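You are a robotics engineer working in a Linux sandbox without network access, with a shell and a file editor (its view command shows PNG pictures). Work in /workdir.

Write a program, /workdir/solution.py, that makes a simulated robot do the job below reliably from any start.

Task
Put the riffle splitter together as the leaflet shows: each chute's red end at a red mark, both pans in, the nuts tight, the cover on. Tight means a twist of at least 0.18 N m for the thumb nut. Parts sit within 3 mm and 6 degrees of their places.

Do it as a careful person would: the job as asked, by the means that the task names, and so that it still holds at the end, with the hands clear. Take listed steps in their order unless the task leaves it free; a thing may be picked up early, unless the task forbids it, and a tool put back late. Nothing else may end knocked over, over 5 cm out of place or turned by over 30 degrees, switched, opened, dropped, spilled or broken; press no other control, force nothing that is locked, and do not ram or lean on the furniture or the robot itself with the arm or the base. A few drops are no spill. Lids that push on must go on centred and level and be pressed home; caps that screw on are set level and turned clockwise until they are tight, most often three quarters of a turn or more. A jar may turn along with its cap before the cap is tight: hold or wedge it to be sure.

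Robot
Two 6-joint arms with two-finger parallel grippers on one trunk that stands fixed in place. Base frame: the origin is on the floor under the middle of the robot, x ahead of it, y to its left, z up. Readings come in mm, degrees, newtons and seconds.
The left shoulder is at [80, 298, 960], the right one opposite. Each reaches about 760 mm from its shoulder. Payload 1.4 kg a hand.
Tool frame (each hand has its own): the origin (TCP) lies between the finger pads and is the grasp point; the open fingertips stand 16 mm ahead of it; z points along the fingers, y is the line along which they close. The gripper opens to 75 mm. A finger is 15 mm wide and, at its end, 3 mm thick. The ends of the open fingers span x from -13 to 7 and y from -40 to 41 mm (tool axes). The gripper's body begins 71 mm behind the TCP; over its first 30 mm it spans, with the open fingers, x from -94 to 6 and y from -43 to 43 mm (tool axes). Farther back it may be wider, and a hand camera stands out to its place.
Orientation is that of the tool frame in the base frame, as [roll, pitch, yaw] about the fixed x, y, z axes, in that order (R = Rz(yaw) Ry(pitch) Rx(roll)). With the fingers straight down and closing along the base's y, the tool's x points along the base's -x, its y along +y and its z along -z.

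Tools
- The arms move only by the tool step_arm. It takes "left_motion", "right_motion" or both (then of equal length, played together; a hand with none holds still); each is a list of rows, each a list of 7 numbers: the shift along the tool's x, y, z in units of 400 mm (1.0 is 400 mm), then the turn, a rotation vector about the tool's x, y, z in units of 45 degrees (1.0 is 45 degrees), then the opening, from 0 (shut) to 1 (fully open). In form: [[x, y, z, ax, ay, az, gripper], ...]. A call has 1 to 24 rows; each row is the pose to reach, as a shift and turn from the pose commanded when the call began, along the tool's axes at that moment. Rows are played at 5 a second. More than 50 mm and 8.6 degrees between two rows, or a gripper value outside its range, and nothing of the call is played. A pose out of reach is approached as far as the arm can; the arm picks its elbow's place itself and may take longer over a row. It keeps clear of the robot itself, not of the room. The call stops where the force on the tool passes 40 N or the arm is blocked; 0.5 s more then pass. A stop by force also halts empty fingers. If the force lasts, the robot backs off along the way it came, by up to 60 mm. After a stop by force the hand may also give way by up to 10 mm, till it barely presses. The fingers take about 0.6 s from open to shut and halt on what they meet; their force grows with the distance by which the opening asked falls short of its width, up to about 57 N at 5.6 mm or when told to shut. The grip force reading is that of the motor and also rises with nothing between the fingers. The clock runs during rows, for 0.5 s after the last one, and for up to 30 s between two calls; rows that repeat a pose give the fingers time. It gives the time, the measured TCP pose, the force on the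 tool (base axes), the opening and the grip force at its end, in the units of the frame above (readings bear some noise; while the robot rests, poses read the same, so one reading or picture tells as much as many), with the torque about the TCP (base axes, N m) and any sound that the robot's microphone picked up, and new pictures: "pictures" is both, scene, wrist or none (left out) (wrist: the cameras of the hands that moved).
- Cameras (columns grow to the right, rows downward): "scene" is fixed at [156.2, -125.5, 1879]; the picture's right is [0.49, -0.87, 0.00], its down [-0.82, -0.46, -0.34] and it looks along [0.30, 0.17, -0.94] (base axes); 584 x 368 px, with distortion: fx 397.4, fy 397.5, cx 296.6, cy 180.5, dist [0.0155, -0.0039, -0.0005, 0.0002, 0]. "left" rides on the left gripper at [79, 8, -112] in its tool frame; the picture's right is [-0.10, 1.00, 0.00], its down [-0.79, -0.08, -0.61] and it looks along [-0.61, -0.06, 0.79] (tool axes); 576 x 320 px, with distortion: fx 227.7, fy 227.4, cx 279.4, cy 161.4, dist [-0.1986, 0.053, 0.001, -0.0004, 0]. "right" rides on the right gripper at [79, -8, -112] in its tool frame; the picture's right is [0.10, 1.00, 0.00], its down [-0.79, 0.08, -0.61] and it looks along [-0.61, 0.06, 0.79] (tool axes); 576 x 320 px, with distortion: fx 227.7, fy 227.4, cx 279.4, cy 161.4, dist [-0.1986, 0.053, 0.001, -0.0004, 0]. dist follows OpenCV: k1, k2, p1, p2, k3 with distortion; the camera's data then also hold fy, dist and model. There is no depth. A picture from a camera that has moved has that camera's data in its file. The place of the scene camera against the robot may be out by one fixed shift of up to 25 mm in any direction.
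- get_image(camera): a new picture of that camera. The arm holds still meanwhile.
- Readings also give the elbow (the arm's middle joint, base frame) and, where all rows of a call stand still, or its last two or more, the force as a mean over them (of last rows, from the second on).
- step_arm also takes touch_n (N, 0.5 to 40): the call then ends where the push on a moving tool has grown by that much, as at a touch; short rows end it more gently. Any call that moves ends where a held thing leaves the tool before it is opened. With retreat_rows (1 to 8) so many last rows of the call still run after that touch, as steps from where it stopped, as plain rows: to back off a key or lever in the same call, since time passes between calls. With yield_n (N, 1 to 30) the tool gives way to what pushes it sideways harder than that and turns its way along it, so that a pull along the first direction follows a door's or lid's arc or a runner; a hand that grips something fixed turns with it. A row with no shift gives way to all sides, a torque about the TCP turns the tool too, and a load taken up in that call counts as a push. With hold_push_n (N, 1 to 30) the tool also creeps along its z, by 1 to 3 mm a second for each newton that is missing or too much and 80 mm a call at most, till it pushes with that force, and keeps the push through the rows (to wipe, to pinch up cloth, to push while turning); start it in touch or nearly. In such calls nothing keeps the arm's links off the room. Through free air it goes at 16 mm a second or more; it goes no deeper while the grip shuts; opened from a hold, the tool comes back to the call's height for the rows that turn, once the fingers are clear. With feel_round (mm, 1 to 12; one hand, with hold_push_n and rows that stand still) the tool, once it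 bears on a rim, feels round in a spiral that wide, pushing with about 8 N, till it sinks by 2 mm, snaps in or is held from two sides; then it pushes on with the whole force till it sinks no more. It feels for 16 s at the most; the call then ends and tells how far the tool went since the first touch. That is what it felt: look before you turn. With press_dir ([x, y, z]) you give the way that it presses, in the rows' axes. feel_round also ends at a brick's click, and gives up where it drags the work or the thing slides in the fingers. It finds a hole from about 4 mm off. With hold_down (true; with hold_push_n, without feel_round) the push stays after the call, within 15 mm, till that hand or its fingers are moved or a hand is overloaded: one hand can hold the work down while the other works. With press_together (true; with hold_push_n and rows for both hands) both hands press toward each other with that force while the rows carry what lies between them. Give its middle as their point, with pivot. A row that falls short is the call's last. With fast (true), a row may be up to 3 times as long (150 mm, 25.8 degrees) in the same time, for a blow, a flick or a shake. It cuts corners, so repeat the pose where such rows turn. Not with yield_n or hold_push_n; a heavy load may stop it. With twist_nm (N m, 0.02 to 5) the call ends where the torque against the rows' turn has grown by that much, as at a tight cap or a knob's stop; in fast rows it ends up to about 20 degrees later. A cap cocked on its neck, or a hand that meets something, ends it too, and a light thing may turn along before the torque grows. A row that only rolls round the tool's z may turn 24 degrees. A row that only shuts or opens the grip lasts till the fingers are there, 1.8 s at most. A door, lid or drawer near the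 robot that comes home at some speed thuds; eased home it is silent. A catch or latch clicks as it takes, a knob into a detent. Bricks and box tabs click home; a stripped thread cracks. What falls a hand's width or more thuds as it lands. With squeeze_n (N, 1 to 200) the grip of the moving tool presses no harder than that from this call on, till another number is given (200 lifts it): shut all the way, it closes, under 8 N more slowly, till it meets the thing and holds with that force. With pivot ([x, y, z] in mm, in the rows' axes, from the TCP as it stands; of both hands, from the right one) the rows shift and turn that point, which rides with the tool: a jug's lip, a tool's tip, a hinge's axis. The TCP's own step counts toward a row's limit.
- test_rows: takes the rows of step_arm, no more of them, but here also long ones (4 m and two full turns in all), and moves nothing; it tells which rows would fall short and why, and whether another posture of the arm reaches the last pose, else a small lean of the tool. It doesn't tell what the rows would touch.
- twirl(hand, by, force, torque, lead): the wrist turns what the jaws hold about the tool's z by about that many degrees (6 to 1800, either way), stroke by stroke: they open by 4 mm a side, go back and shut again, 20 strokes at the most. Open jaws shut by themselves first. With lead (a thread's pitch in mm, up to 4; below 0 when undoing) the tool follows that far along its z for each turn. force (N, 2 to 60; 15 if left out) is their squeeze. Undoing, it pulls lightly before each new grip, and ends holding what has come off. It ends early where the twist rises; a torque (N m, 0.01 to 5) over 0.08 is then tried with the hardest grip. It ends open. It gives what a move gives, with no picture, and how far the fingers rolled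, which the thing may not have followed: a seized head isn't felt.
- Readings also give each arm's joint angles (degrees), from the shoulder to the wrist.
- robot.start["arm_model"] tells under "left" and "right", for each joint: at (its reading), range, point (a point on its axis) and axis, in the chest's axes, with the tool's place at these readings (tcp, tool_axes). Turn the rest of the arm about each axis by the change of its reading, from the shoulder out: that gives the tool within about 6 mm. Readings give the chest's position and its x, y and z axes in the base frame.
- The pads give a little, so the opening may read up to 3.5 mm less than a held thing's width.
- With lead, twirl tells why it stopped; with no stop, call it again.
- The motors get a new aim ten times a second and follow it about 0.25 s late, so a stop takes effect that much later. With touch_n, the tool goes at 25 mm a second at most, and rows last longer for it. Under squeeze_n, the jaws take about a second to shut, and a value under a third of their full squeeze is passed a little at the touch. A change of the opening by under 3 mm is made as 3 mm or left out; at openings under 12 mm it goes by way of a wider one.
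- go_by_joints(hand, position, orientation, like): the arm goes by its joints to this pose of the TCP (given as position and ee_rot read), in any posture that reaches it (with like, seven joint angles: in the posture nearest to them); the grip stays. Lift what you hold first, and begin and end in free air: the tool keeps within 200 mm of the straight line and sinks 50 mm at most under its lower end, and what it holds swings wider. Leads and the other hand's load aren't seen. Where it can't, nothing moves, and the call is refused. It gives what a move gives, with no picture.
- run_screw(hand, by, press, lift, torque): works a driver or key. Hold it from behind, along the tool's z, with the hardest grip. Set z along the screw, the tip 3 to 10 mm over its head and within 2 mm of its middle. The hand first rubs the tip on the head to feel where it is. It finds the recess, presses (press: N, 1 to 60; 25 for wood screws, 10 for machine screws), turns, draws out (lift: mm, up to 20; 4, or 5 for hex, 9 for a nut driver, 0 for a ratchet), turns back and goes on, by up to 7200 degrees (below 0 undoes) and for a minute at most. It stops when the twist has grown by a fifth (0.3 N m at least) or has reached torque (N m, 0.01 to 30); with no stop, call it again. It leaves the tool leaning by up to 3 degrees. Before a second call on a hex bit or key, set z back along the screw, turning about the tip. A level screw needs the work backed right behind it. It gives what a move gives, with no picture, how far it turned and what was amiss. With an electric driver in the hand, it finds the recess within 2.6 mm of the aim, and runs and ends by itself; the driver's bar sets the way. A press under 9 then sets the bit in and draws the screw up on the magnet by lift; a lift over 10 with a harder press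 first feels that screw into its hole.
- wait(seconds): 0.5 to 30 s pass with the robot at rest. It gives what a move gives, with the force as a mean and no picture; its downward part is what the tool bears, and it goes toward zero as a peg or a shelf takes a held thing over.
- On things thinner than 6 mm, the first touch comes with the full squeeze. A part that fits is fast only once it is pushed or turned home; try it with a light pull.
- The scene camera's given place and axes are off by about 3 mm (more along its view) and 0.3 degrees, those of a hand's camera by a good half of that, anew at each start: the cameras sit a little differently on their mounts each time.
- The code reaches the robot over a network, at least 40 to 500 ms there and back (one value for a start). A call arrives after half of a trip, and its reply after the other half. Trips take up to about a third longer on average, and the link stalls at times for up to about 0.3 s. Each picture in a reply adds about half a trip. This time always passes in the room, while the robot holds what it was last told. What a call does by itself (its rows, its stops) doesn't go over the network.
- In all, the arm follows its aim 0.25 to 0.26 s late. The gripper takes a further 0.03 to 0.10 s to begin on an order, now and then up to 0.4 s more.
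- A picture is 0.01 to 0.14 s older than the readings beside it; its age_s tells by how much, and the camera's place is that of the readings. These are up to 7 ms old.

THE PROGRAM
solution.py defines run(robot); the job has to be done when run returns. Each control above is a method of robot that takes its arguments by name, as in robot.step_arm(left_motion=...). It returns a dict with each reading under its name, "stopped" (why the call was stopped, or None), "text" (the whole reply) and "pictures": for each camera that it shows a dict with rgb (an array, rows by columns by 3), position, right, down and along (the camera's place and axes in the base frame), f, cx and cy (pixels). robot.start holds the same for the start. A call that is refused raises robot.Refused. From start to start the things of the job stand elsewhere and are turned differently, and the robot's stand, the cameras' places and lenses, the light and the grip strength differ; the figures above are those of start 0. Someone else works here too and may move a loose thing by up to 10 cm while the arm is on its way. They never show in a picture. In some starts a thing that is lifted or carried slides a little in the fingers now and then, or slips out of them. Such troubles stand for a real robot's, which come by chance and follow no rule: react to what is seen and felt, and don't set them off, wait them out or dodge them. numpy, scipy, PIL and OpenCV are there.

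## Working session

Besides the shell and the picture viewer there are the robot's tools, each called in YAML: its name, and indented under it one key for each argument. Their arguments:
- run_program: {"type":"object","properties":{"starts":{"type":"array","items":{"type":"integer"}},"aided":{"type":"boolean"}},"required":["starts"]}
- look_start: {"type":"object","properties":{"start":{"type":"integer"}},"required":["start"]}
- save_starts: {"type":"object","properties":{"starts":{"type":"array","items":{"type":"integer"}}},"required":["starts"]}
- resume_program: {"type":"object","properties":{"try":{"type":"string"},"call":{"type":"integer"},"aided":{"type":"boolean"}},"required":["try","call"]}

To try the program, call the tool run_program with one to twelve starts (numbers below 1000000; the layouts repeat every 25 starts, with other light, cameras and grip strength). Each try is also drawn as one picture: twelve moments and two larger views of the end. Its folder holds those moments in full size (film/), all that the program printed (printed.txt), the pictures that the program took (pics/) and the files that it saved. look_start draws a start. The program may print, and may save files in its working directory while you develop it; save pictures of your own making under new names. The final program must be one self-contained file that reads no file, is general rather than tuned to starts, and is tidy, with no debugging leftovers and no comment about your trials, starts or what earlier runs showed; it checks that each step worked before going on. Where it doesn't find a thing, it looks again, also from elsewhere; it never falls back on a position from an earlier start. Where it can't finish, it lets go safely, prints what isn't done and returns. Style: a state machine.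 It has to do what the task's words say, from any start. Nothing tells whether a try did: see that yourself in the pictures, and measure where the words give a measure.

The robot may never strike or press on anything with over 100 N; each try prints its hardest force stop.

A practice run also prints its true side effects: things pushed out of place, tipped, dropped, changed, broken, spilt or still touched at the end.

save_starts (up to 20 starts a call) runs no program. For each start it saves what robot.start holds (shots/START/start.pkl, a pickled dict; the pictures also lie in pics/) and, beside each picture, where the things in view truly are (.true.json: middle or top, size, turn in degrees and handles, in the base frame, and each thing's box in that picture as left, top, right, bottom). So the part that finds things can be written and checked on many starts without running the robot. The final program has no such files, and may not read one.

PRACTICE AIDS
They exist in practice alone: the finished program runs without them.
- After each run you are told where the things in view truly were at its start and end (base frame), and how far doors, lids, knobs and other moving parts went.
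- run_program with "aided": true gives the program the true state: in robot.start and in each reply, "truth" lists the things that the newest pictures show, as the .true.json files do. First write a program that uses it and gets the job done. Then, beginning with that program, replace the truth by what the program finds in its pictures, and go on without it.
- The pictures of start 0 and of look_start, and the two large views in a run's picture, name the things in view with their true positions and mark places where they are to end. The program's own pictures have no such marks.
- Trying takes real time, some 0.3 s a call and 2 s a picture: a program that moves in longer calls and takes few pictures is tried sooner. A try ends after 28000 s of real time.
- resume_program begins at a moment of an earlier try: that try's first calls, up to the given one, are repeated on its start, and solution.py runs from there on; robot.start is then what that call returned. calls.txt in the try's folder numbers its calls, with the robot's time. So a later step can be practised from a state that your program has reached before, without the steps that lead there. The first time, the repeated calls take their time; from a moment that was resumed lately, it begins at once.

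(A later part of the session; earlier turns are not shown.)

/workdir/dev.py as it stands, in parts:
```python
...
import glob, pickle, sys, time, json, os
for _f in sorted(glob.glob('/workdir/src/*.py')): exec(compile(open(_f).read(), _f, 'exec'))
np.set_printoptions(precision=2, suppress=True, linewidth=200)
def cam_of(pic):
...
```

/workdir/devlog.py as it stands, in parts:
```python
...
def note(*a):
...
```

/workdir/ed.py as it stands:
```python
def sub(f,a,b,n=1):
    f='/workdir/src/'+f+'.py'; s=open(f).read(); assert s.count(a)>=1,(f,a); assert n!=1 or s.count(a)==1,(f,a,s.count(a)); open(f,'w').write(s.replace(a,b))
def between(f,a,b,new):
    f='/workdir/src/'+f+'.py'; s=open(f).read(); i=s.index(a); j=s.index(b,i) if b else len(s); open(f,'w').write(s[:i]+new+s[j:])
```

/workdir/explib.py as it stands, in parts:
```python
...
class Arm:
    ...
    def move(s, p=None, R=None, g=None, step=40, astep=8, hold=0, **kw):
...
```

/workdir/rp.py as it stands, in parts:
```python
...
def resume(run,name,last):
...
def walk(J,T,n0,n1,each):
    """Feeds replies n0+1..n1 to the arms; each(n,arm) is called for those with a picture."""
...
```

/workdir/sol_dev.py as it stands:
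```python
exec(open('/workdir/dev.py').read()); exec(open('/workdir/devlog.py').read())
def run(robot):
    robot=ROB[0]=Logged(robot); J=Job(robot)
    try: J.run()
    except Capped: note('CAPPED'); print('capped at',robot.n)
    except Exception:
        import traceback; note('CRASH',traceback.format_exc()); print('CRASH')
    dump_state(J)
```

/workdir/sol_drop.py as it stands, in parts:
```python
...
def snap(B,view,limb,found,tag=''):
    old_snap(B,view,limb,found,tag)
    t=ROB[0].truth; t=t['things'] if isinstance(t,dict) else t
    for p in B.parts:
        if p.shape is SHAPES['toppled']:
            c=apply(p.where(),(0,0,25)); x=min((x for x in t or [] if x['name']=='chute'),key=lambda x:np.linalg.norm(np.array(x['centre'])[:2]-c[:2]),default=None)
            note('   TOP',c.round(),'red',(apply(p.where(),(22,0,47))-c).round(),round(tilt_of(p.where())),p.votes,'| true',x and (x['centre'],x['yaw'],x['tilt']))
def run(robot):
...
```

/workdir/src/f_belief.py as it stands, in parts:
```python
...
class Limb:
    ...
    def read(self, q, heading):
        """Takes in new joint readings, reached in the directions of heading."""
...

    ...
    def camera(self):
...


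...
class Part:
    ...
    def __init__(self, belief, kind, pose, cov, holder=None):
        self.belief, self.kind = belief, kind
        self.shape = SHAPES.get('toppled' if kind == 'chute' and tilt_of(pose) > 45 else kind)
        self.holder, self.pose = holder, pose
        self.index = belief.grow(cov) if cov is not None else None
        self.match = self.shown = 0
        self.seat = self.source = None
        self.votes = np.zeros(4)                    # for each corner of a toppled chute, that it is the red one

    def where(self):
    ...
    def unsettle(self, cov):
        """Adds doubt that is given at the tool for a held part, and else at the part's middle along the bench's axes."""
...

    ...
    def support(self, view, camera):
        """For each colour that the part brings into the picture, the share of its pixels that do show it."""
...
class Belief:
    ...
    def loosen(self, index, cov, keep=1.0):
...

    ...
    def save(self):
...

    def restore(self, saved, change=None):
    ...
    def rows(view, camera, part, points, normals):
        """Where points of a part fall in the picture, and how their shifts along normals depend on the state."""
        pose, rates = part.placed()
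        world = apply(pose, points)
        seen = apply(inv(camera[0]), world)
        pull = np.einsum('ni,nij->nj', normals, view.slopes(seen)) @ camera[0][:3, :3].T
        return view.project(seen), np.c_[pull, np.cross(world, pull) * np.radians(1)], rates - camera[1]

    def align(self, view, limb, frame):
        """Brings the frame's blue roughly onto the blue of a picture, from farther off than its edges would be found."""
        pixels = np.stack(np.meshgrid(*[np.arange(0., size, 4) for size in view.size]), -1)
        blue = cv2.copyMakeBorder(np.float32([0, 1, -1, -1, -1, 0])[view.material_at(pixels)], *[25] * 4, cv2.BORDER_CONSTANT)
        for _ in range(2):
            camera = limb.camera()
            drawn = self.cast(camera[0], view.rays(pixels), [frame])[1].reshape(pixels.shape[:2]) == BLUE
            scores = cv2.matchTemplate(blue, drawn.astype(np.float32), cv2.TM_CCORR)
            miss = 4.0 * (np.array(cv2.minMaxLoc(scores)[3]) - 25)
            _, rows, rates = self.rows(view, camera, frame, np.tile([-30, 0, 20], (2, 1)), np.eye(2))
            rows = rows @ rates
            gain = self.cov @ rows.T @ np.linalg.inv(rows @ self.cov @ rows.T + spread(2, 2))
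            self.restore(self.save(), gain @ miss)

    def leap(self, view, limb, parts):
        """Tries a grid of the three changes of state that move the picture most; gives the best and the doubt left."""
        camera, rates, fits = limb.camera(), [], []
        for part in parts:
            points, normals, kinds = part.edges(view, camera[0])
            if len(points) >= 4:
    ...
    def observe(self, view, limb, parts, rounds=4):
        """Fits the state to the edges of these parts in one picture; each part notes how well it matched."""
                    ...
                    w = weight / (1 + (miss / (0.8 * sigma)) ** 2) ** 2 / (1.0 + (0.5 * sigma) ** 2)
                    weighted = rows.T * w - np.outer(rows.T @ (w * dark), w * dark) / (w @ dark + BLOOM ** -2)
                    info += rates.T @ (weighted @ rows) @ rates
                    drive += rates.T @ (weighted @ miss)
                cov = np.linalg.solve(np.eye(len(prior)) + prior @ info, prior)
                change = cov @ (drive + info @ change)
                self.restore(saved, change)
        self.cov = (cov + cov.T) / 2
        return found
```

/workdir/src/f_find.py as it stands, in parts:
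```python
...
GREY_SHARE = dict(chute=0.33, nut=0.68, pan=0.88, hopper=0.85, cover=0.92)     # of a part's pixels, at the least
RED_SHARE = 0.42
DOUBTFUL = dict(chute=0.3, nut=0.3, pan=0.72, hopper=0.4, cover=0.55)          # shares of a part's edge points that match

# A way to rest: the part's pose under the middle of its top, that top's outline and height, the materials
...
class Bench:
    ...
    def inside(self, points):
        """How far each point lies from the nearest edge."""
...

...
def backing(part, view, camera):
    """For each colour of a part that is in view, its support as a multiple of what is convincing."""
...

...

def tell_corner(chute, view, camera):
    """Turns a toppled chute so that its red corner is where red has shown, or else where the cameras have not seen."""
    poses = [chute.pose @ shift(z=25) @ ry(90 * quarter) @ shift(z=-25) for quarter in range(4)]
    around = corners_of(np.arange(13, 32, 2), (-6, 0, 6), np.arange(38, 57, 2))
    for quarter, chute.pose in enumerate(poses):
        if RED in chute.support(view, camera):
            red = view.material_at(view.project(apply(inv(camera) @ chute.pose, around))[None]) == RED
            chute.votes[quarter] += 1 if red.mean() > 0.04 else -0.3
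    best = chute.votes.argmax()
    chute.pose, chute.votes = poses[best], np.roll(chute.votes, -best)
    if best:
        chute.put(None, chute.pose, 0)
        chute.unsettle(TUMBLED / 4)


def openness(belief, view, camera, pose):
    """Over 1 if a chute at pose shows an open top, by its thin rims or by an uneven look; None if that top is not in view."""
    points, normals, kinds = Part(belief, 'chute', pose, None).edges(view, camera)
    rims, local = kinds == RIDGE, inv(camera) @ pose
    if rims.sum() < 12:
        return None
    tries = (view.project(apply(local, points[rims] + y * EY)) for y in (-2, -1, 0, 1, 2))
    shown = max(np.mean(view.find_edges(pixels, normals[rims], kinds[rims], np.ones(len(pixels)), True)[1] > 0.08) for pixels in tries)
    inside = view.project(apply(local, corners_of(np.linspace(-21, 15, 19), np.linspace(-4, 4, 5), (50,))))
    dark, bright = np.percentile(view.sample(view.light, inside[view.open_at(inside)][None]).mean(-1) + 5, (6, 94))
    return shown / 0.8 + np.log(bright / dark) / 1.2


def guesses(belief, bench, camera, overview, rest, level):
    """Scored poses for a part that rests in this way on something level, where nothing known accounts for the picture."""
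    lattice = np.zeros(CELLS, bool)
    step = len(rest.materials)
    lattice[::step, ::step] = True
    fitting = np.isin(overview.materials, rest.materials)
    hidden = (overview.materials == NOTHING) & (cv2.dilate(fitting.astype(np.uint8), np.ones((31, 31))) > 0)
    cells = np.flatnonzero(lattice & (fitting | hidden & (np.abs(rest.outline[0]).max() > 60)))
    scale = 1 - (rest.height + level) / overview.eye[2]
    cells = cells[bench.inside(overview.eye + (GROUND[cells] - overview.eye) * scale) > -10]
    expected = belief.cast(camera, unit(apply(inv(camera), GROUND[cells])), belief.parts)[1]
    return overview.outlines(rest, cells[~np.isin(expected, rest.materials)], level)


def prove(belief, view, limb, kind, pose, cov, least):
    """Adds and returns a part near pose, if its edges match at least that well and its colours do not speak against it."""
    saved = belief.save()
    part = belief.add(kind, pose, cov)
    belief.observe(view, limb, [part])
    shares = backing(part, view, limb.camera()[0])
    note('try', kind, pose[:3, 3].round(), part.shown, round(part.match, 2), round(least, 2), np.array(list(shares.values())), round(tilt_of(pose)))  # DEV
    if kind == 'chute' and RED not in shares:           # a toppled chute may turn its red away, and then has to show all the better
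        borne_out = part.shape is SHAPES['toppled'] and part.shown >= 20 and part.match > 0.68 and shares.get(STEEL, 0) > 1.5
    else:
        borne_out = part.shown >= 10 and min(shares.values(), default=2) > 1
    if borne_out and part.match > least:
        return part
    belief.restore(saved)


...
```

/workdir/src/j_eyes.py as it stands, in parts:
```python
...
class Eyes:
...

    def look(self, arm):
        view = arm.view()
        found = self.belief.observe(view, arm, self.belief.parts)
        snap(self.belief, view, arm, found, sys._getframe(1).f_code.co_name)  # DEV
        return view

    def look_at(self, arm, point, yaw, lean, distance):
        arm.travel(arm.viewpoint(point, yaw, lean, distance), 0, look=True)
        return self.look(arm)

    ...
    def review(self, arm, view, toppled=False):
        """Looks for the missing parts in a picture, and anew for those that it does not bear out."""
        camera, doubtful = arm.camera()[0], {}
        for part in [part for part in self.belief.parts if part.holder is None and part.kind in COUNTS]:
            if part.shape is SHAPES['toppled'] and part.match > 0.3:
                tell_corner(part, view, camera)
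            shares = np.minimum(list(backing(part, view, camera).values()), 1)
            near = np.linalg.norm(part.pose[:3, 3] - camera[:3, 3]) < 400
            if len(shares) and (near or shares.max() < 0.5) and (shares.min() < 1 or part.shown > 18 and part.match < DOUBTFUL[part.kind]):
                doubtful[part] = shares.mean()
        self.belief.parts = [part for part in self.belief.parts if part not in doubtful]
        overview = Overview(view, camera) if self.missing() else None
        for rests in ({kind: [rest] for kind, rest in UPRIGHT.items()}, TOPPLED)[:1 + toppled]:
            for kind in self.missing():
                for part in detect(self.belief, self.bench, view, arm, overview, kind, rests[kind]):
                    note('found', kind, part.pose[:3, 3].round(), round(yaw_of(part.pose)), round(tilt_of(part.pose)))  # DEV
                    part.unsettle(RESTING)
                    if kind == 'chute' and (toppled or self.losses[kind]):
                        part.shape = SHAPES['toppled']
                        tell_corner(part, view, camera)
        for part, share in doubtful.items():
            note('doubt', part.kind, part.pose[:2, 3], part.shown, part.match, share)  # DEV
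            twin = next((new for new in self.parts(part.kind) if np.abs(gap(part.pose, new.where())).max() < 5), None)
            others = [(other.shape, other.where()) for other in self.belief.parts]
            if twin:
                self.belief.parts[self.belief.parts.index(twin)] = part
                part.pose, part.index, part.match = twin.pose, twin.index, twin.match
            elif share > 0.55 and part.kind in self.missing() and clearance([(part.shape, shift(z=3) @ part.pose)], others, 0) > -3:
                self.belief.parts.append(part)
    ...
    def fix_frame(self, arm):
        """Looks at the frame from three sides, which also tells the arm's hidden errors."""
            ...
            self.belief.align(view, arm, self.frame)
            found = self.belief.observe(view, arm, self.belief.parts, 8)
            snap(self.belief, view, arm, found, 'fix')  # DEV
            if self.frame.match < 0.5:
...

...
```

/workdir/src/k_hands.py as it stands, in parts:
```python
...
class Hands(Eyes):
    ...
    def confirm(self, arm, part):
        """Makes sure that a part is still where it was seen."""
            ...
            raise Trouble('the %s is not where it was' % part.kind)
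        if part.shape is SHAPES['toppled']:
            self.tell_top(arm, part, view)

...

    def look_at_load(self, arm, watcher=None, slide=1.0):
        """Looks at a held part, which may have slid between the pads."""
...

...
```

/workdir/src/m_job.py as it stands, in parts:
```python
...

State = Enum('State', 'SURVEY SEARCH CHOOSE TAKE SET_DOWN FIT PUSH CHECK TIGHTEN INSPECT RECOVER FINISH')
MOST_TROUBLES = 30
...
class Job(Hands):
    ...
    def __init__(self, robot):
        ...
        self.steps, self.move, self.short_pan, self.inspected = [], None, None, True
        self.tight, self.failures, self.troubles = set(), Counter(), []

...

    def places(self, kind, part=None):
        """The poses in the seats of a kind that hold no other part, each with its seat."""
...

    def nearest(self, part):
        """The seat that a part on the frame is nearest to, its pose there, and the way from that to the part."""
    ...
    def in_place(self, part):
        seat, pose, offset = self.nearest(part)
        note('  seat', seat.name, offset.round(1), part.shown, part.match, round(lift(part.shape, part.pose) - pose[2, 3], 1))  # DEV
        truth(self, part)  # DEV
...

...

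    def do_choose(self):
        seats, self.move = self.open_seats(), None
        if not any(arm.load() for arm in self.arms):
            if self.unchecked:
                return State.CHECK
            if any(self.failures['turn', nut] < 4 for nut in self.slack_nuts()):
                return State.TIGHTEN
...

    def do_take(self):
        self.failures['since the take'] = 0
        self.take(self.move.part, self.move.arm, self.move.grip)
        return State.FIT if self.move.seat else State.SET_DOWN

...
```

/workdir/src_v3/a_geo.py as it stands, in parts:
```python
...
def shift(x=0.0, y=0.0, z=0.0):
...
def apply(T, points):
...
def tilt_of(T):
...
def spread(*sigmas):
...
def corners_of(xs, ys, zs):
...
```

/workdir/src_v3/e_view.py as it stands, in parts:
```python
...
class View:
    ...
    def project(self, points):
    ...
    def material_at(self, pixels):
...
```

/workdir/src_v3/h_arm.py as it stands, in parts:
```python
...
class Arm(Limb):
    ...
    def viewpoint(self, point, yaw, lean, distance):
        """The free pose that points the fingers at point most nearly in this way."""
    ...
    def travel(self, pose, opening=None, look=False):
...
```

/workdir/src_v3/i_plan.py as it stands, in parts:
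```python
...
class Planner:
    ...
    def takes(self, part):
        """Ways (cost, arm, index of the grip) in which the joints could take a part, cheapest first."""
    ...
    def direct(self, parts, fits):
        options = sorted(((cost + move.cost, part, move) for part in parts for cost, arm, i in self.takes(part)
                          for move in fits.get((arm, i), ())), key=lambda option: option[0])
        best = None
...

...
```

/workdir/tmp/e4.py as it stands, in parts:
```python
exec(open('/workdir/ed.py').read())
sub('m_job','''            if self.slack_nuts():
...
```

```bash
cd /workdir; cat > e1.py <<'EOF'
exec(open('/workdir/ed.py').read())
sub('f_belief',"""        self.votes = np.zeros(4)                    # for each corner of a toppled chute, that it is the red one
""","")
between('f_find','def tell_corner','def openness','''def tell_corner(chute, view, camera, votes):
    """Turns a toppled chute so that its red corner is where red has shown, or else where the cameras have not seen.

    There is a vote for each quarter turn from its present pose; the new votes are returned.
    """
    poses = [chute.pose @ shift(z=25) @ ry(90 * quarter) @ shift(z=-25) for quarter in range(4)]
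    around = corners_of(np.arange(13, 32, 2), (-6, 0, 6), np.arange(38, 57, 2))
    for quarter, chute.pose in enumerate(poses):
        if RED in chute.support(view, camera):
            red = view.material_at(view.project(apply(inv(camera) @ chute.pose, around))[None]) == RED
            votes[quarter] += 1 if red.mean() > 0.04 else -0.5
    chute.put(None, poses[votes.argmax()], 0)
    chute.unsettle(TUMBLED / 4)
    return np.roll(votes, -votes.argmax())


''')
sub('f_find','''"""Over 1 if a chute at pose shows an open top, by its thin rims or by an uneven look; None if that top is not in view."""''',
'''"""How clearly a chute at pose shows an open top, by its thin rims or by an uneven look; None if that top is not in view."""''')
sub('f_find','''    cells = cells[bench.inside(overview.eye + (GROUND[cells] - overview.eye) * scale) > -10]
''','''    cells = cells[bench.inside(overview.eye + (GROUND[cells] - overview.eye) * scale) > -10]
    if tilt_of(rest.pose) > 45:                         # the grey floor beyond the bench's edge might pass for a toppled part
        cells = cells[bench.inside(GROUND[cells]) > 0]
''')
sub('f_find','''        borne_out = part.shape is SHAPES['toppled'] and part.shown >= 20 and part.match > 0.68 and shares.get(STEEL, 0) > 1.5
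    else:
        borne_out = part.shown >= 10 and min(shares.values(), default=2) > 1
    if borne_out and part.match > least:
''','''        borne_out = part.shape is SHAPES['toppled'] and part.match > 0.68 and shares.get(STEEL, 0) > 1.5
    else:
        borne_out = min(shares.values(), default=2) > 1
    if borne_out and part.match > least and part.shown >= (20 if tilt_of(pose) > 45 else 10):
''')
sub('f_find','''RED_SHARE = 0.42
''','''RED_SHARE = 0.42
OPEN = 1.5                                                                     # the least openness of a chute's open top
''')
between('j_eyes','    def look(self, arm):','    def look_at(self','''    def agreement(self, arm, view, saved, doubt):
        """Fits a saved state to a picture, with more doubt about the arm's joints; gives the share of edge points that match."""
        self.belief.restore(saved)
        self.belief.loosen(arm.index[DRIFT], spread(*[doubt] * 6))
        found = self.belief.observe(view, arm, self.belief.parts, 6 if doubt else 4)
        self.found = found  # DEV
        shown, matches = np.array([(part.shown, part.match) for part in self.belief.parts]).T
        return np.average(matches, weights=shown) if shown.sum() > 100 else 1.0

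    def look(self, arm):
        view, saved = arm.view(), self.belief.save()
        plain = self.agreement(arm, view, saved, 0)
        if plain < 0.42 and self.agreement(arm, view, saved, 1.2) < plain + 0.15:
            self.agreement(arm, view, saved, 0)
        if plain < 0.42: note('  relock', round(plain, 2), [(p.kind, p.shown, round(p.match, 2)) for p in self.belief.parts if p.shown > 30])  # DEV
        snap(self.belief, view, arm, self.__dict__.pop('found'), sys._getframe(1).f_code.co_name)  # DEV
        return view

''')
sub('j_eyes','''            if part.shape is SHAPES['toppled'] and part.match > 0.3:
                tell_corner(part, view, camera)
            shares = np.minimum(list(backing(part, view, camera).values()), 1)
            near = np.linalg.norm(part.pose[:3, 3] - camera[:3, 3]) < 400
            if len(shares) and (near or shares.max() < 0.5) and (shares.min() < 1 or part.shown > 18 and part.match < DOUBTFUL[part.kind]):
                doubtful[part] = shares.mean()
''','''            shares = [min(share, 1) for colour, share in backing(part, view, camera).items()
                      if colour != RED or part.shape is not SHAPES['toppled']]
            near = np.linalg.norm(part.pose[:3, 3] - camera[:3, 3]) < 400
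            telling = shares and part.shown >= 8 and (near or max(shares) < 0.5)
            if telling and (min(shares) < 1 or part.shown > 18 and part.match < DOUBTFUL[part.kind]):
                doubtful[part] = np.mean(shares)
''')
sub('j_eyes','''                        part.shape = SHAPES['toppled']
                        tell_corner(part, view, camera)
''','''                        part.shape = SHAPES['toppled']
''')
between('k_hands',"""        if part.shape is SHAPES['toppled']:
            self.tell_top""",'    def look_at_load','''        return view

    def examine(self, chute, least):
        """Looks at a fallen chute from several sides: where its red corner is, and whether its open top or its red end is up."""
        arm = min(self.arms, key=lambda arm: abs(chute.pose[1, 3] - 300 * arm.sign))
        votes, opened = np.array([0.2, 0, 0, 0]), []
        self.use(arm)
        for yaw, lean in SECOND_LOOKS[:3]:
            arm.travel(arm.viewpoint(apply(chute.pose, chute.shape.middle), yaw * arm.sign, lean, 80), 0, look=True)
            view = self.confirm(arm, chute)
            votes = tell_corner(chute, view, arm.camera()[0], votes)
            upright = min(chute.pose, chute.pose @ FLIP, key=tilt_of)
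            if tilt_of(upright) < 20:
                opened += filter(None, [openness(self.belief, view, arm.camera()[0], upright)])
        note('  examined', votes, round(tilt_of(upright)), np.array(opened))  # DEV
        if opened and np.median(opened) > least:
            chute.shape = SHAPES['chute']
        chute.put(None, upright @ FLIP if opened and chute.shape is SHAPES['toppled'] else upright, 0)
        chute.unsettle(TUMBLED / 9)

''')
sub('i_plan','''        options = sorted(((cost + move.cost, part, move) for part in parts for cost, arm, i in self.takes(part)
''','''        sure = [part for part in parts if part.shape is not SHAPES['toppled']]
        options = sorted(((cost + move.cost, part, move) for part in sure for cost, arm, i in self.takes(part)
''')
sub('m_job',"SURVEY SEARCH CHOOSE","SURVEY SEARCH EXAMINE CHOOSE")
sub('m_job',"self.tight, self.failures, self.troubles = set(), Counter(), []","self.tight, self.examined, self.failures, self.troubles = set(), set(), Counter(), []")
sub('m_job','''    def places(self, kind, part=None):''','''    def tumbled(self):
        """The chutes of which it is not yet known which way up they lie."""
        return [part for part in self.belief.parts if part.shape is SHAPES['toppled'] and not part.holder and part not in self.examined]

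    def places(self, kind, part=None):''')
sub('m_job','''    def do_choose(self):
''','''    def do_examine(self):
        chute = self.tumbled()[0]
        self.examined.add(chute)
        self.examine(chute, OPEN - 0.1 * self.failures['look', chute])
        self.failures['look', chute] += 1
        return State.CHOOSE

    def do_choose(self):
''')
sub('m_job','''                return State.CHECK
            if any(self.failures['turn\'''','''                return State.CHECK
            if self.tumbled():
                return State.EXAMINE
            if any(self.failures['turn\'''')
sub('m_job','''        self.failures['since the take'] = 0
''','''        self.failures['since the take'] = 0
        self.examined.discard(self.move.part)
''')
EOF
python e1.py; sed -i 's/,p.votes,/,/' sol_drop.py; grep -n "votes" *.py | grep -v "^e1\|^t[0-9]" | head; time python mock.py 5 | tail -5; cat devlog.py
```

```text
devlog.py:30:    pickle.dump(dict(parts=[(p.kind,p.where()) for p in E.belief.parts],bench=(E.bench.pose,E.bench.half),errors=[a.errors for a in E.arms],height=E.belief.height,leaflet=E.belief.walls[1][1],label=E.label_votes,seen=E.bench.seen.astype(np.uint8),bare=E.bench.bare.astype(np.uint8)),open(name,'wb'))
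mock.py:39:    R.bind(J); J.survey=lambda:None; J.label_votes=1
solution.py:29:            note('   TOP',c.round(),'red',(apply(p.where(),(22,0,47))-c).round(),round(tilt_of(p.where())),p.votes,'| true',x and (x['centre'],x['yaw'],x['tilt']))
The splitter is assembled.
5 305 calls 869 s 28 []
# dev-only: a robot wrapper that logs, and overlays of every observation
class Capped(BaseException): pass
class Logged:
    def __init__(self, robot):
        self.r=robot; self.start=robot.start; self.Refused=robot.Refused; self.n=0; self.t=0; self.clock=robot.start['clock']; self.last=robot.start; self.cap=1100; self.hook=None; self.truth=None
        self.tape=open('tape.pkl','wb'); pickle.dump(dict(robot.start),self.tape)
    def __getattr__(self, name):
        f=getattr(self.r,name)
        def call(**k):
            if self.n>=self.cap: raise Capped
            if self.hook: k=self.hook(name,k) or k
            t=time.time(); rep=f(**k); self.truth=rep.get('truth') or self.truth; self.t+=time.time()-t; self.n+=1; self.clock=rep.get('clock',self.clock); self.last=rep
            pickle.dump({a:(b if a!='pictures' or not b else {c:{**p,'rgb':None} for c,p in b.items()}) for a,b in rep.items()},self.tape); self.tape.flush()
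            if rep.get('stopped'): note('STOPPED',rep['stopped'][:90])
            for key in rep:
                if key not in self.start and key not in ('stopped','text','pictures','truth') and 'mean' not in key and 'allow a turn' not in key and key!='taken' and not key.lstrip().startswith('stop'): note('KEY',key,str(rep[key])[:90])
            return rep
        return call
LOG=open(os.environ.get('DEVLOG','log.txt'),'w'); ROB=[None]; SHOT=[0]; T0=time.time(); OBS=os.environ.get('DEVOBS','obs')
def note(*a):
    print(f'[{ROB[0].n} {ROB[0].clock:.0f}s {time.time()-T0:.0f}r]' if ROB[0] else '',*[np.round(x,2) if isinstance(x,(np.ndarray,float)) else x for x in a],file=LOG,flush=True)
def snap(B,view,limb,found,tag=''):
    os.makedirs(OBS,exist_ok=True); SHOT[0]+=1
    im=draw(B,view,limb,found)[::-1,::-1,::-1].copy(); cv2.putText(im,f'{SHOT[0]} {tag}',(5,25),0,.8,(0,255,255),2)
    cv2.imwrite(f'{OBS}/{SHOT[0]:03d}.jpg',im,[1,85])
    note('pic',SHOT[0],tag,' '.join(f'{p.kind[:2]}:{p.shown}/{p.match:.2f}' for p,*_ in found))
def which_start():
    return int(os.getcwd().split('start')[-1].split('_')[0])
def dump_state(E,name='state.pkl'):
    pickle.dump(dict(parts=[(p.kind,p.where()) for p in E.belief.parts],bench=(E.bench.pose,E.bench.half),errors=[a.errors for a in E.arms],height=E.belief.height,leaflet=E.belief.walls[1][1],label=E.label_votes,seen=E.bench.seen.astype(np.uint8),bare=E.bench.bare.astype(np.uint8)),open(name,'wb'))
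def dump_job(J,state):
    """State at the start of each state, so that a try can be resumed there."""
    if state.name not in ('CHOOSE','TAKE','FIT','TIGHTEN','SEARCH','PUSH','RECOVER','INSPECT','SET_DOWN'): return
    os.makedirs('states',exist_ok=True)
    shared={id(s):('shape',k) for k,s in SHAPES.items()}; shared[id(J.robot)]=('robot',)
    class P(pickle.Pickler):
        def persistent_id(self,o): return shared.get(id(o))
        def reducer_override(self,o):
            if isinstance(o,type) and o.__name__ in OWN: return str,('@'+o.__name__,)
            if type(o).__name__ in OWN and not isinstance(o,type):
                if isinstance(o,tuple): return list,(['@'+type(o).__name__,*o],)
                return dict,(),None,None,iter([('@',type(o).__name__),*[(k,v) for k,v in vars(o).items() if k not in('picture','reply')]])
            return NotImplemented
    try:
        tight=J.tight; J.tight=[J.belief.parts.index(n) for n in tight if n in J.belief.parts]; fails=J.failures; J.failures=Counter()
        with open(f'states/{ROB[0].n:04d}_{state.name}.pkl','wb') as f: P(f).dump(J)
    except Exception as e: note('dump failed',repr(e))
    J.tight=tight; J.failures=fails
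OWN={'Job','Belief','Arm','Part','Bench','Shape','Seat','Move','Grip'}
def load_job(path,robot):
    class U(pickle.Unpickler):
        def persistent_load(self,p): return SHAPES[p[1]] if p[0]=='shape' else robot
    seen={}
    def fix(o):
        if id(o) in seen: return seen[id(o)][0]
        if isinstance(o,dict) and '@' in o:
            n=object.__new__(globals()[o['@']]); seen[id(o)]=n,o
            for k,v in o.items():
                if k!='@': setattr(n,k,fix(v))
            return n
        if isinstance(o,list) and o and isinstance(o[0],str) and o[0][0]=='@': n=globals()[o[0][1:]](*map(fix,o[1:]))
        elif type(o) in (list,tuple): n=type(o)(map(fix,o))
        else: return o
        seen[id(o)]=n,o; return n
    J=fix(U(open(path,'rb')).load()); J.tight={J.belief.parts[i] for i in J.tight}
    for a in J.arms: a.picture=None
    return J

def truth(J,part):
    """truth against belief, on the frame"""
    t=getattr(ROB[0],'truth',None)
    if not t: return
    things=t['things'] if isinstance(t,dict) else t
    fr=[x for x in things if x['name']=='splitter frame']
    if fr: ROB[0].fr=fr[0]
    fr=getattr(ROB[0],'fr',None)
    if not fr: return
    yaw=wrap(fr['yaw']+90,180); by=yaw_of(J.frame.where()); yaw=np.clip(by,yaw-.5,yaw+.5)
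    F=inv(flat(*fr['centre'][:2],740,yaw)); mine=inv(J.frame.where())@part.where(); c=apply(mine,(0,0,part.shape.high[2]/2))
    cands=[(apply(F,x['centre']),x) for x in things if KIND.get(x['name'])==part.kind]
    if not cands: return
    p,x=min(cands,key=lambda o:np.linalg.norm(o[0]-c))
    note('    TRUE',p.round(1),'yaw',round(wrap(x['yaw']+90-yaw,180),1),'tilt',x['tilt'],'| err',(c-p).round(1),'yaw',round(wrap(yaw_of(mine),180),1),'tilt',round(tilt_of(mine),1))
real	0m29.356s
user	0m27.260s
sys	0m0.269s
```

```bash
cd /workdir; cat > e2.py <<'EOF'
exec(open('/workdir/ed.py').read())
sub('f_belief','''        return found
''','''        FOUND[0] = found  # DEV
        return found  # DEV
''')
sub('j_eyes','''        found = self.belief.observe(view, arm, self.belief.parts, 6 if doubt else 4)
        self.found = found  # DEV
''','''        self.belief.observe(view, arm, self.belief.parts, 6 if doubt else 4)
''')
sub('j_eyes',"self.__dict__.pop('found')","FOUND[0]")
sub('j_eyes','''            found = self.belief.observe(view, arm, self.belief.parts, 8)
            snap(self.belief, view, arm, found, 'fix')  # DEV''','''            self.belief.observe(view, arm, self.belief.parts, 8)
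            snap(self.belief, view, arm, FOUND[0], 'fix')  # DEV''')
s=open('dev.py').read().replace("np.set_printoptions","FOUND=[None]\nnp.set_printoptions",1); open('dev.py','w').write(s)
s=open('devlog.py').read()
s=s.replace("fails=J.failures; J.failures=Counter()","fails=J.failures; J.failures=Counter(); ex=J.examined; J.examined=[]").replace("J.tight=tight; J.failures=fails","J.tight=tight; J.failures=fails; J.examined=ex").replace("    for a in J.arms: a.picture=None\n","    for a in J.arms: a.picture=None\n    J.examined=set(); J.__dict__.setdefault('losses',Counter())\n")
open('devlog.py','w').write(s)
EOF
python e2.py
cat > build.py <<'EOF'
# builds the self-contained program from src/*.py
import glob, re, sys, ast
HEAD='''"""Assembles the riffle splitter: pans, chutes, hopper, nuts and cover, in the leaflet's order.

The hand cameras match models of the parts to their edges, and a Kalman filter keeps the parts' poses along with
the arms' hidden errors. A planner picks arm and grip for each part. The state machine Job, at the end of this
file, takes, fits and checks the parts one by one, and looks again wherever something went wrong.
"""

'''
parts=[]
for f in sorted(glob.glob('/workdir/src/*.py')):
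    lines=[l for l in open(f).read().split('\n') if not l.rstrip().endswith('# DEV')]
    parts.append('\n'.join(lines).strip('\n'))
s=HEAD+'\n\n\n'.join(parts)+'\n'
s=re.sub(r'\n{4,}','\n\n\n',s)
tree=ast.parse(s)
open(sys.argv[1] if len(sys.argv)>1 else '/workdir/built.py','w').write(s)
# unused / undefined names
import builtins, collections
loads=collections.Counter(n.id for n in ast.walk(tree) if isinstance(n,ast.Name) and isinstance(n.ctx,ast.Load))
attrs=collections.Counter(n.attr for n in ast.walk(tree) if isinstance(n,ast.Attribute) and isinstance(n.ctx,ast.Load))
stores={n.id for n in ast.walk(tree) if isinstance(n,ast.Name) and isinstance(n.ctx,ast.Store)}
defs={n.name for n in ast.walk(tree) if isinstance(n,(ast.FunctionDef,ast.ClassDef))}
args={n.arg for n in ast.walk(tree) if isinstance(n,ast.arg)}|{n.name for n in ast.walk(tree) if isinstance(n,ast.ExceptHandler)}
imports={(a.asname or a.name) for n in ast.walk(tree) if isinstance(n,(ast.Import,ast.ImportFrom)) for a in n.names}
print('undefined',[n for n in loads if n not in stores|defs|args|imports and not hasattr(builtins,n)])
print('unused',[n for n in stores|defs|imports if not loads[n] and not attrs[n] and not n.startswith(('do_','fit_','_'))])
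print('unused attrs',{n.attr for n in ast.walk(tree) if isinstance(n,ast.Attribute) and isinstance(n.ctx,ast.Store) and not attrs[n.attr]})
for f in ast.walk(tree):
    if isinstance(f,ast.FunctionDef):
        st={n.id for n in ast.walk(f) if isinstance(n,ast.Name) and isinstance(n.ctx,ast.Store)}|{a.arg for a in f.args.args}
        ld={n.id for n in ast.walk(f) if isinstance(n,ast.Name) and isinstance(n.ctx,ast.Load)}
        if st-ld-{'_','self'}: print('  local unused',f.name,st-ld-{'_','self'})
print(len(s.split('\n')),'lines; longest',max(map(len,s.split('\n'))))
EOF
python build.py; cat mock.py | head -60
```

```text
undefined []
unused []
unused attrs set()
  local unused in_place {'seat'}
2557 lines; longest 145
import os
os.environ['DEVLOG']='/workdir/tmp/mock.log'
exec(open('/workdir/t24.py').read().split('def gname')[0]); exec(open('/workdir/devlog.py').read())
dump_job=lambda *a:None
class Refused(Exception): pass
class Mock:
    Refused=Refused
    def __init__(s,st): s.start=pickle.load(open(f'/workdir/shots/{st%25}/start.pkl','rb')); s.n=0; s.clock=0; s.rng=np.random.default_rng(1); s.hook=None
    def bind(s,J): s.J=J; s.cmd={a.side:chain(a.sign,a.command)[0] for a in J.arms}; s.q={a.side:a.q.copy() for a in J.arms}; s.w={a.side:a.width for a in J.arms}
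    def step_arm(s,**k):
        s.n+=1; rep=dict(stopped=None,pictures={})
        for a in s.J.arms:
            rows=k.get(a.side+'_motion')
            if rows:
                assert len(rows)<=24; base=last=s.cmd[a.side]; s.clock+=len(rows)/5+.7
                for r in rows:
                    T=base@shift(*np.array(r[:3])*400)@turn(np.array(r[3:6])*45); g=gap(last,T); last=T
                    assert np.linalg.norm(g[:3])<50 and np.linalg.norm(g[3:])<8.6
                    c=joints_for(a.sign,T); q=s.q[a.side]; e=s.rng.normal(0,.5*ROUGH)*(r is rows[-1])
                    s.q[a.side]=np.clip(q,c-a.lag(q,1)+a.trim+e,c-a.lag(q,-1)+a.trim+e)
                s.cmd[a.side]=last; w=rows[-1][6]*75
                if w<1: w=s.w[a.side] if s.w[a.side]<1 or a.load() else (25 if s.J.slack_nuts() and k.get('squeeze_n') else a.grip.width if k.get('squeeze_n') else 0)
                if k.get('squeeze_n'): s.sq=k['squeeze_n']
                s.w[a.side]=w
            T=chain(a.sign,s.q[a.side])[0]; q=s.q[a.side]
            rep.update({a.side+'_position':T[:3,3],a.side+'_ee_rot':Rotation.from_matrix(T[:3,:3]).as_euler('xyz',degrees=True),a.side+'_joint angles':np.insert(q,2,0),a.side+'_width':s.w[a.side],a.side+'_moment':[0,0,.5*(getattr(s,'sq',0)==45 and s.w[a.side]<30)]})
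        if s.hook: s.hook(rep)
        return rep
def look(self,arm):
    arm.picture=None
    for p in self.belief.parts: p.match,p.shown=.9,50
    for n in self.slack_nuts():
        if sys._getframe(1).f_code.co_name=='height': n.pose=n.pose.copy(); n.pose[2,3]=max(n.pose[2,3]-2,NUT_SEAT-.1)
Eyes.viewpoints=lambda s,arm,part,view:[arm.viewpoint(part.where()[:3,3]+(0,0,40),0,8,60)]
Eyes.look=look; Eyes.review=lambda *a,**k:None
def job(st):
    E=world(st); R=ROB[0]=Mock(st); J=Job(R); J.belief,J.arms,J.frame,J.bench=E.belief,E.arms,E.frame,E.bench
    for a in J.arms: a.robot=R; a.command=a.q.copy(); a.fixed=True; a.opening=20
    R.bind(J); J.survey=lambda:None; J.label_votes=1
    return J,R
if __name__=='__main__':
    rub=Guide.rub
    if os.environ.get('RUB'): Guide.rub=lambda s,at,sw,d,calls=2: rub(s,at,sw,-99,calls)
    for st in sys.argv[1:]:
        t=time.time(); J,R=job(int(st)); J.run(); print(st,R.n,'calls',round(R.clock),'s',round(time.time()-t),J.troubles,flush=True)
```

```bash
cd /workdir; ls runs/023_start200/states runs/021_start101/states | head -60 | tr '\n' ' '; ls runs/021_start106/states | tail -12 | tr '\n' ' '; cat t57.py
```

```text
runs/021_start101/states: 0018_CHOOSE.pkl 0018_TAKE.pkl 0023_SET_DOWN.pkl 0028_CHOOSE.pkl 0028_TAKE.pkl 0029_RECOVER.pkl 0030_CHOOSE.pkl 0030_TAKE.pkl 0036_FIT.pkl 0073_PUSH.pkl 0085_CHOOSE.pkl 0085_TAKE.pkl 0093_FIT.pkl 0114_CHOOSE.pkl 0114_TAKE.pkl 0119_FIT.pkl 0128_CHOOSE.pkl 0128_TAKE.pkl 0134_FIT.pkl 0144_CHOOSE.pkl 0144_TAKE.pkl 0150_FIT.pkl 0160_CHOOSE.pkl 0160_TAKE.pkl 0166_FIT.pkl 0189_CHOOSE.pkl 0189_TAKE.pkl 0194_SET_DOWN.pkl 0200_CHOOSE.pkl 0200_TAKE.pkl 0208_FIT.pkl 0209_RECOVER.pkl 0210_SEARCH.pkl 0233_CHOOSE.pkl 0233_TAKE.pkl 0242_SET_DOWN.pkl 0250_CHOOSE.pkl 0250_TAKE.pkl 0260_FIT.pkl 0273_CHOOSE.pkl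 0273_TAKE.pkl 0284_FIT.pkl 0320_CHOOSE.pkl 0320_TAKE.pkl 0329_FIT.pkl 0339_CHOOSE.pkl 0339_TAKE.pkl 0350_FIT.pkl 0372_CHOOSE.pkl 0372_TAKE.pkl 0382_SET_DOWN.pkl 0387_CHOOSE.pkl 0387_TAKE.pkl 0396_FIT.pkl 0407_CHOOSE.pkl 0407_SEARCH.pkl 0427_CHOOSE.pkl 0427_SEARCH.pkl 0447_CHOOSE.pkl 0713_CHOOSE.pkl 0713_TAKE.pkl 0719_RECOVER.pkl 0720_CHOOSE.pkl 0720_TAKE.pkl 0721_CHOOSE.pkl 0721_RECOVER.pkl 0721_TAKE.pkl 0726_FIT.pkl 0747_CHOOSE.pkl 0747_INSPECT.pkl 0748_CHOOSE.pkl exec(open('/workdir/rp.py').read())
lines=[]
def note(*a): lines.append(a)
def show(J,n):
    tr=[(l[2][:2].tolist(),l[3],l[4],l[6].round(1).tolist(),l[7]) for l in lines if l[0]=='try' and l[1]=='chute']
    top=[(p.where()[:3,3].round().tolist(),'red',apply(p.where(),(22,0,47)).round().tolist(),round(tilt_of(p.where())),p.votes.round(1).tolist(),round(p.match,2)) for p in J.parts('chute') if p.shape is SHAPES['toppled']]
    print(n,'tries',tr[:4],'\n     top',top,[l[0] for l in lines if l[0]=='GONE']); lines.clear()
def play(J,T,n0,n1):
    def each(n,arm):
        view=arm.view(); J.belief.observe(view,arm,J.belief.parts); J.review(arm,view,True); show(J,n)
    walk(J,T,n0,n1,each)
if sys.argv[1]=='real':
    for run,name in (('021_start101','0210_SEARCH'),('021_start108','0294_SEARCH'),('021_start110','0353_SEARCH')):
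        print(run); J,R,T=resume(run,name,0)
        for p in J.belief.parts: p.votes=np.zeros(4)
        J.losses=Counter(chute=1); play(J,T,int(name[:4]),int(name[:4])+5)
else:
    T=tape('022_start104'); R=ROB[0]=Taped(T,0,16); R.start=loaded(T[0]); J=Job(R); J.do_survey(); lines.clear()
    for k,at in (('chute',(549,413)),('pan',(620,250))): J.belief.parts.remove(min(J.parts(k),key=lambda p:np.linalg.norm(p.pose[:2,3]-at)))
    J.belief.add('pan',J.frame.pose@flat(BAY_X,0,PLATE_TOP,0),ON_BENCH); J.belief.loosen(J.frame.index,spread(3,3,0,0,0,2))
    walk(J,T,16,96,lambda n,a:None); play(J,T,96,108)
```

```bash
cd /workdir; python - <<'EOF'
exec(open('/workdir/ed.py').read())
sub('m_job',"""        seat, pose, offset = self.nearest(part)
        note('  seat', seat.name,""","""        _, pose, offset = self.nearest(part)
        note('  seat', _.name,""")
EOF
cat > t59.py <<'EOF'
exec(open('/workdir/rp.py').read())
def note(*a):
    if a[0]=='  relock': print('   ',a)
def snap(*a): pass
for run,n in (('021_start101',219),('021_start106',716),('021_start108',118),('021_start102',46),('023_start200',33)):
    names=sorted(os.listdir(f'runs/{run}/states')); name=[x for x in names if int(x[:4])<n][-1]
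    J,R,T=resume(run,name[:-4],0); print(run,name)
    def each(k,arm):
        J.look(arm); s=np.array([(p.shown,p.match) for p in J.belief.parts]); print(' ',k,int(s[:,0].sum()),round(np.average(s[:,1],weights=s[:,0]+1e-9),2),arm.errors[DRIFT].round(1))
    walk(J,T,int(name[:4]),n+1,each)
EOF
python t59.py 2>&1 | cut -c1-220
```

```text
021_start101 0210_SEARCH.pkl
  211 553 0.76 [ 0.1  0.2  0.1 -0.   0.2  0. ]
  212 517 0.73 [-0.   0.3  0.  -0.   0.1 -0. ]
  213 391 0.79 [-0.   0.   0.1  0.1  0.2 -0.2]
  215 511 0.78 [-0.   0.   0.  -0.   0.   0.1]
  216 2 0.0 [-0.  0.  0. -0.  0.  0.]
  217 524 0.74 [-0.   0.1 -0.1  0.   0.3  0.2]
  218 460 0.71 [ 0.1 -0.1 -0.2 -0.1 -0.   0.1]
    ('  relock', np.float64(0.18), [('frame', 107, 0.93), ('cover', 44, 0.91), ('pan', 32, 0.94), ('chute', 35, 0.57), ('pan', 57, 0.89)])
  219 387 0.86 [ 0.  -1.  -1.6 -1.2  0.2  0.2]
  220 91 0.55 [ 0.1 -0.1 -0.2 -0.1 -0.1  0.2]
021_start106 0713_TAKE.pkl
  714 179 0.47 [-0.2 -0.3 -0.5 -0.3  0.   0.3]
    ('  relock', np.float64(0.16), [('cover', 104, 0.04)])
  716 132 0.16 [-0.1 -0.3 -0.3 -0.1  0.1  0.1]
021_start108 0116_TAKE.pkl
    ('  relock', np.float64(0.41), [('pan', 95, 0.07), ('chute', 40, 0.8)])
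  118 162 0.41 [-0.  -0.   0.1  0.2  0.1  0. ]
  119 157 0.61 [ 0.1  0.   0.   0.1 -0.2  0.3]
021_start102 0043_TAKE.pkl
  44 99 0.93 [ 0.3 -0.1 -0.   0.1 -0.3 -0.1]
  46 92 0.83 [ 0.2 -0.1 -0.   0.1 -0.3  0.1]
023_start200 0031_TAKE.pkl
    ('  relock', np.float64(0.23), [('chute', 59, 0.58), ('chute', 47, 0.64), ('chute', 39, 0.97), ('chute', 32, 0.47)])
  33 232 0.62 [ 1.  -0.2 -1.1 -0.1 -1.4  0.9]
```

```bash
cd /workdir; for d in runs/021_start*; do echo $d $(stat -c %w $d/log.txt | cut -c12-19) $(stat -c %y $d/log.txt | cut -c12-19) $(tail -1 $d/log.txt | cut -c1-60); done; df -h /workdir | tail -1; free -g | head -2
```

```text
runs/021_start100 01:13:53 02:06:36 [568 1648s 3163r] == FINISH
runs/021_start101 01:13:16 02:39:13 [942 3002s 5158r] == FINISH
runs/021_start102 01:13:18 02:10:52 [685 1875s 3454r] == FINISH
runs/021_start104 01:12:52 03:31:40 [1584 5103s 8328r] == FINISH
runs/021_start105 01:12:50 03:23:52 [1616 4789s 7862r] pic 284 confirm fr:142/0.80 ho:12/0.50 co
runs/021_start106 01:13:50 02:14:47 [748 2025s 3657r] == FINISH
runs/021_start107 01:13:18 02:28:41 [778 2436s 4523r] == FINISH
runs/021_start108 01:13:46 02:29:45 [891 2344s 4558r] == FINISH
runs/021_start110 01:12:52 02:06:28 [569 1704s 3216r] == FINISH
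runs/021_start114 01:13:48 02:39:03 [1046 2852s 5115r] == FINISH
runs/021_start123 01:13:20 02:20:59 [712 2195s 4059r] == FINISH
runs/021_start124 01:12:52 02:43:55 [1002 2732s 5463r] == FINISH
/dev/vda        252G   15G   67G  19% /
               total        used        free      shared  buff/cache   available
Mem:               3           0           3           0           0           3
```

```bash
cd /workdir; cp sol_dev.py solution.py; cp -r src src_v4; python mock.py 3 | tail -2
```

```text
The splitter is assembled.
3 317 calls 894 s 37 []
```

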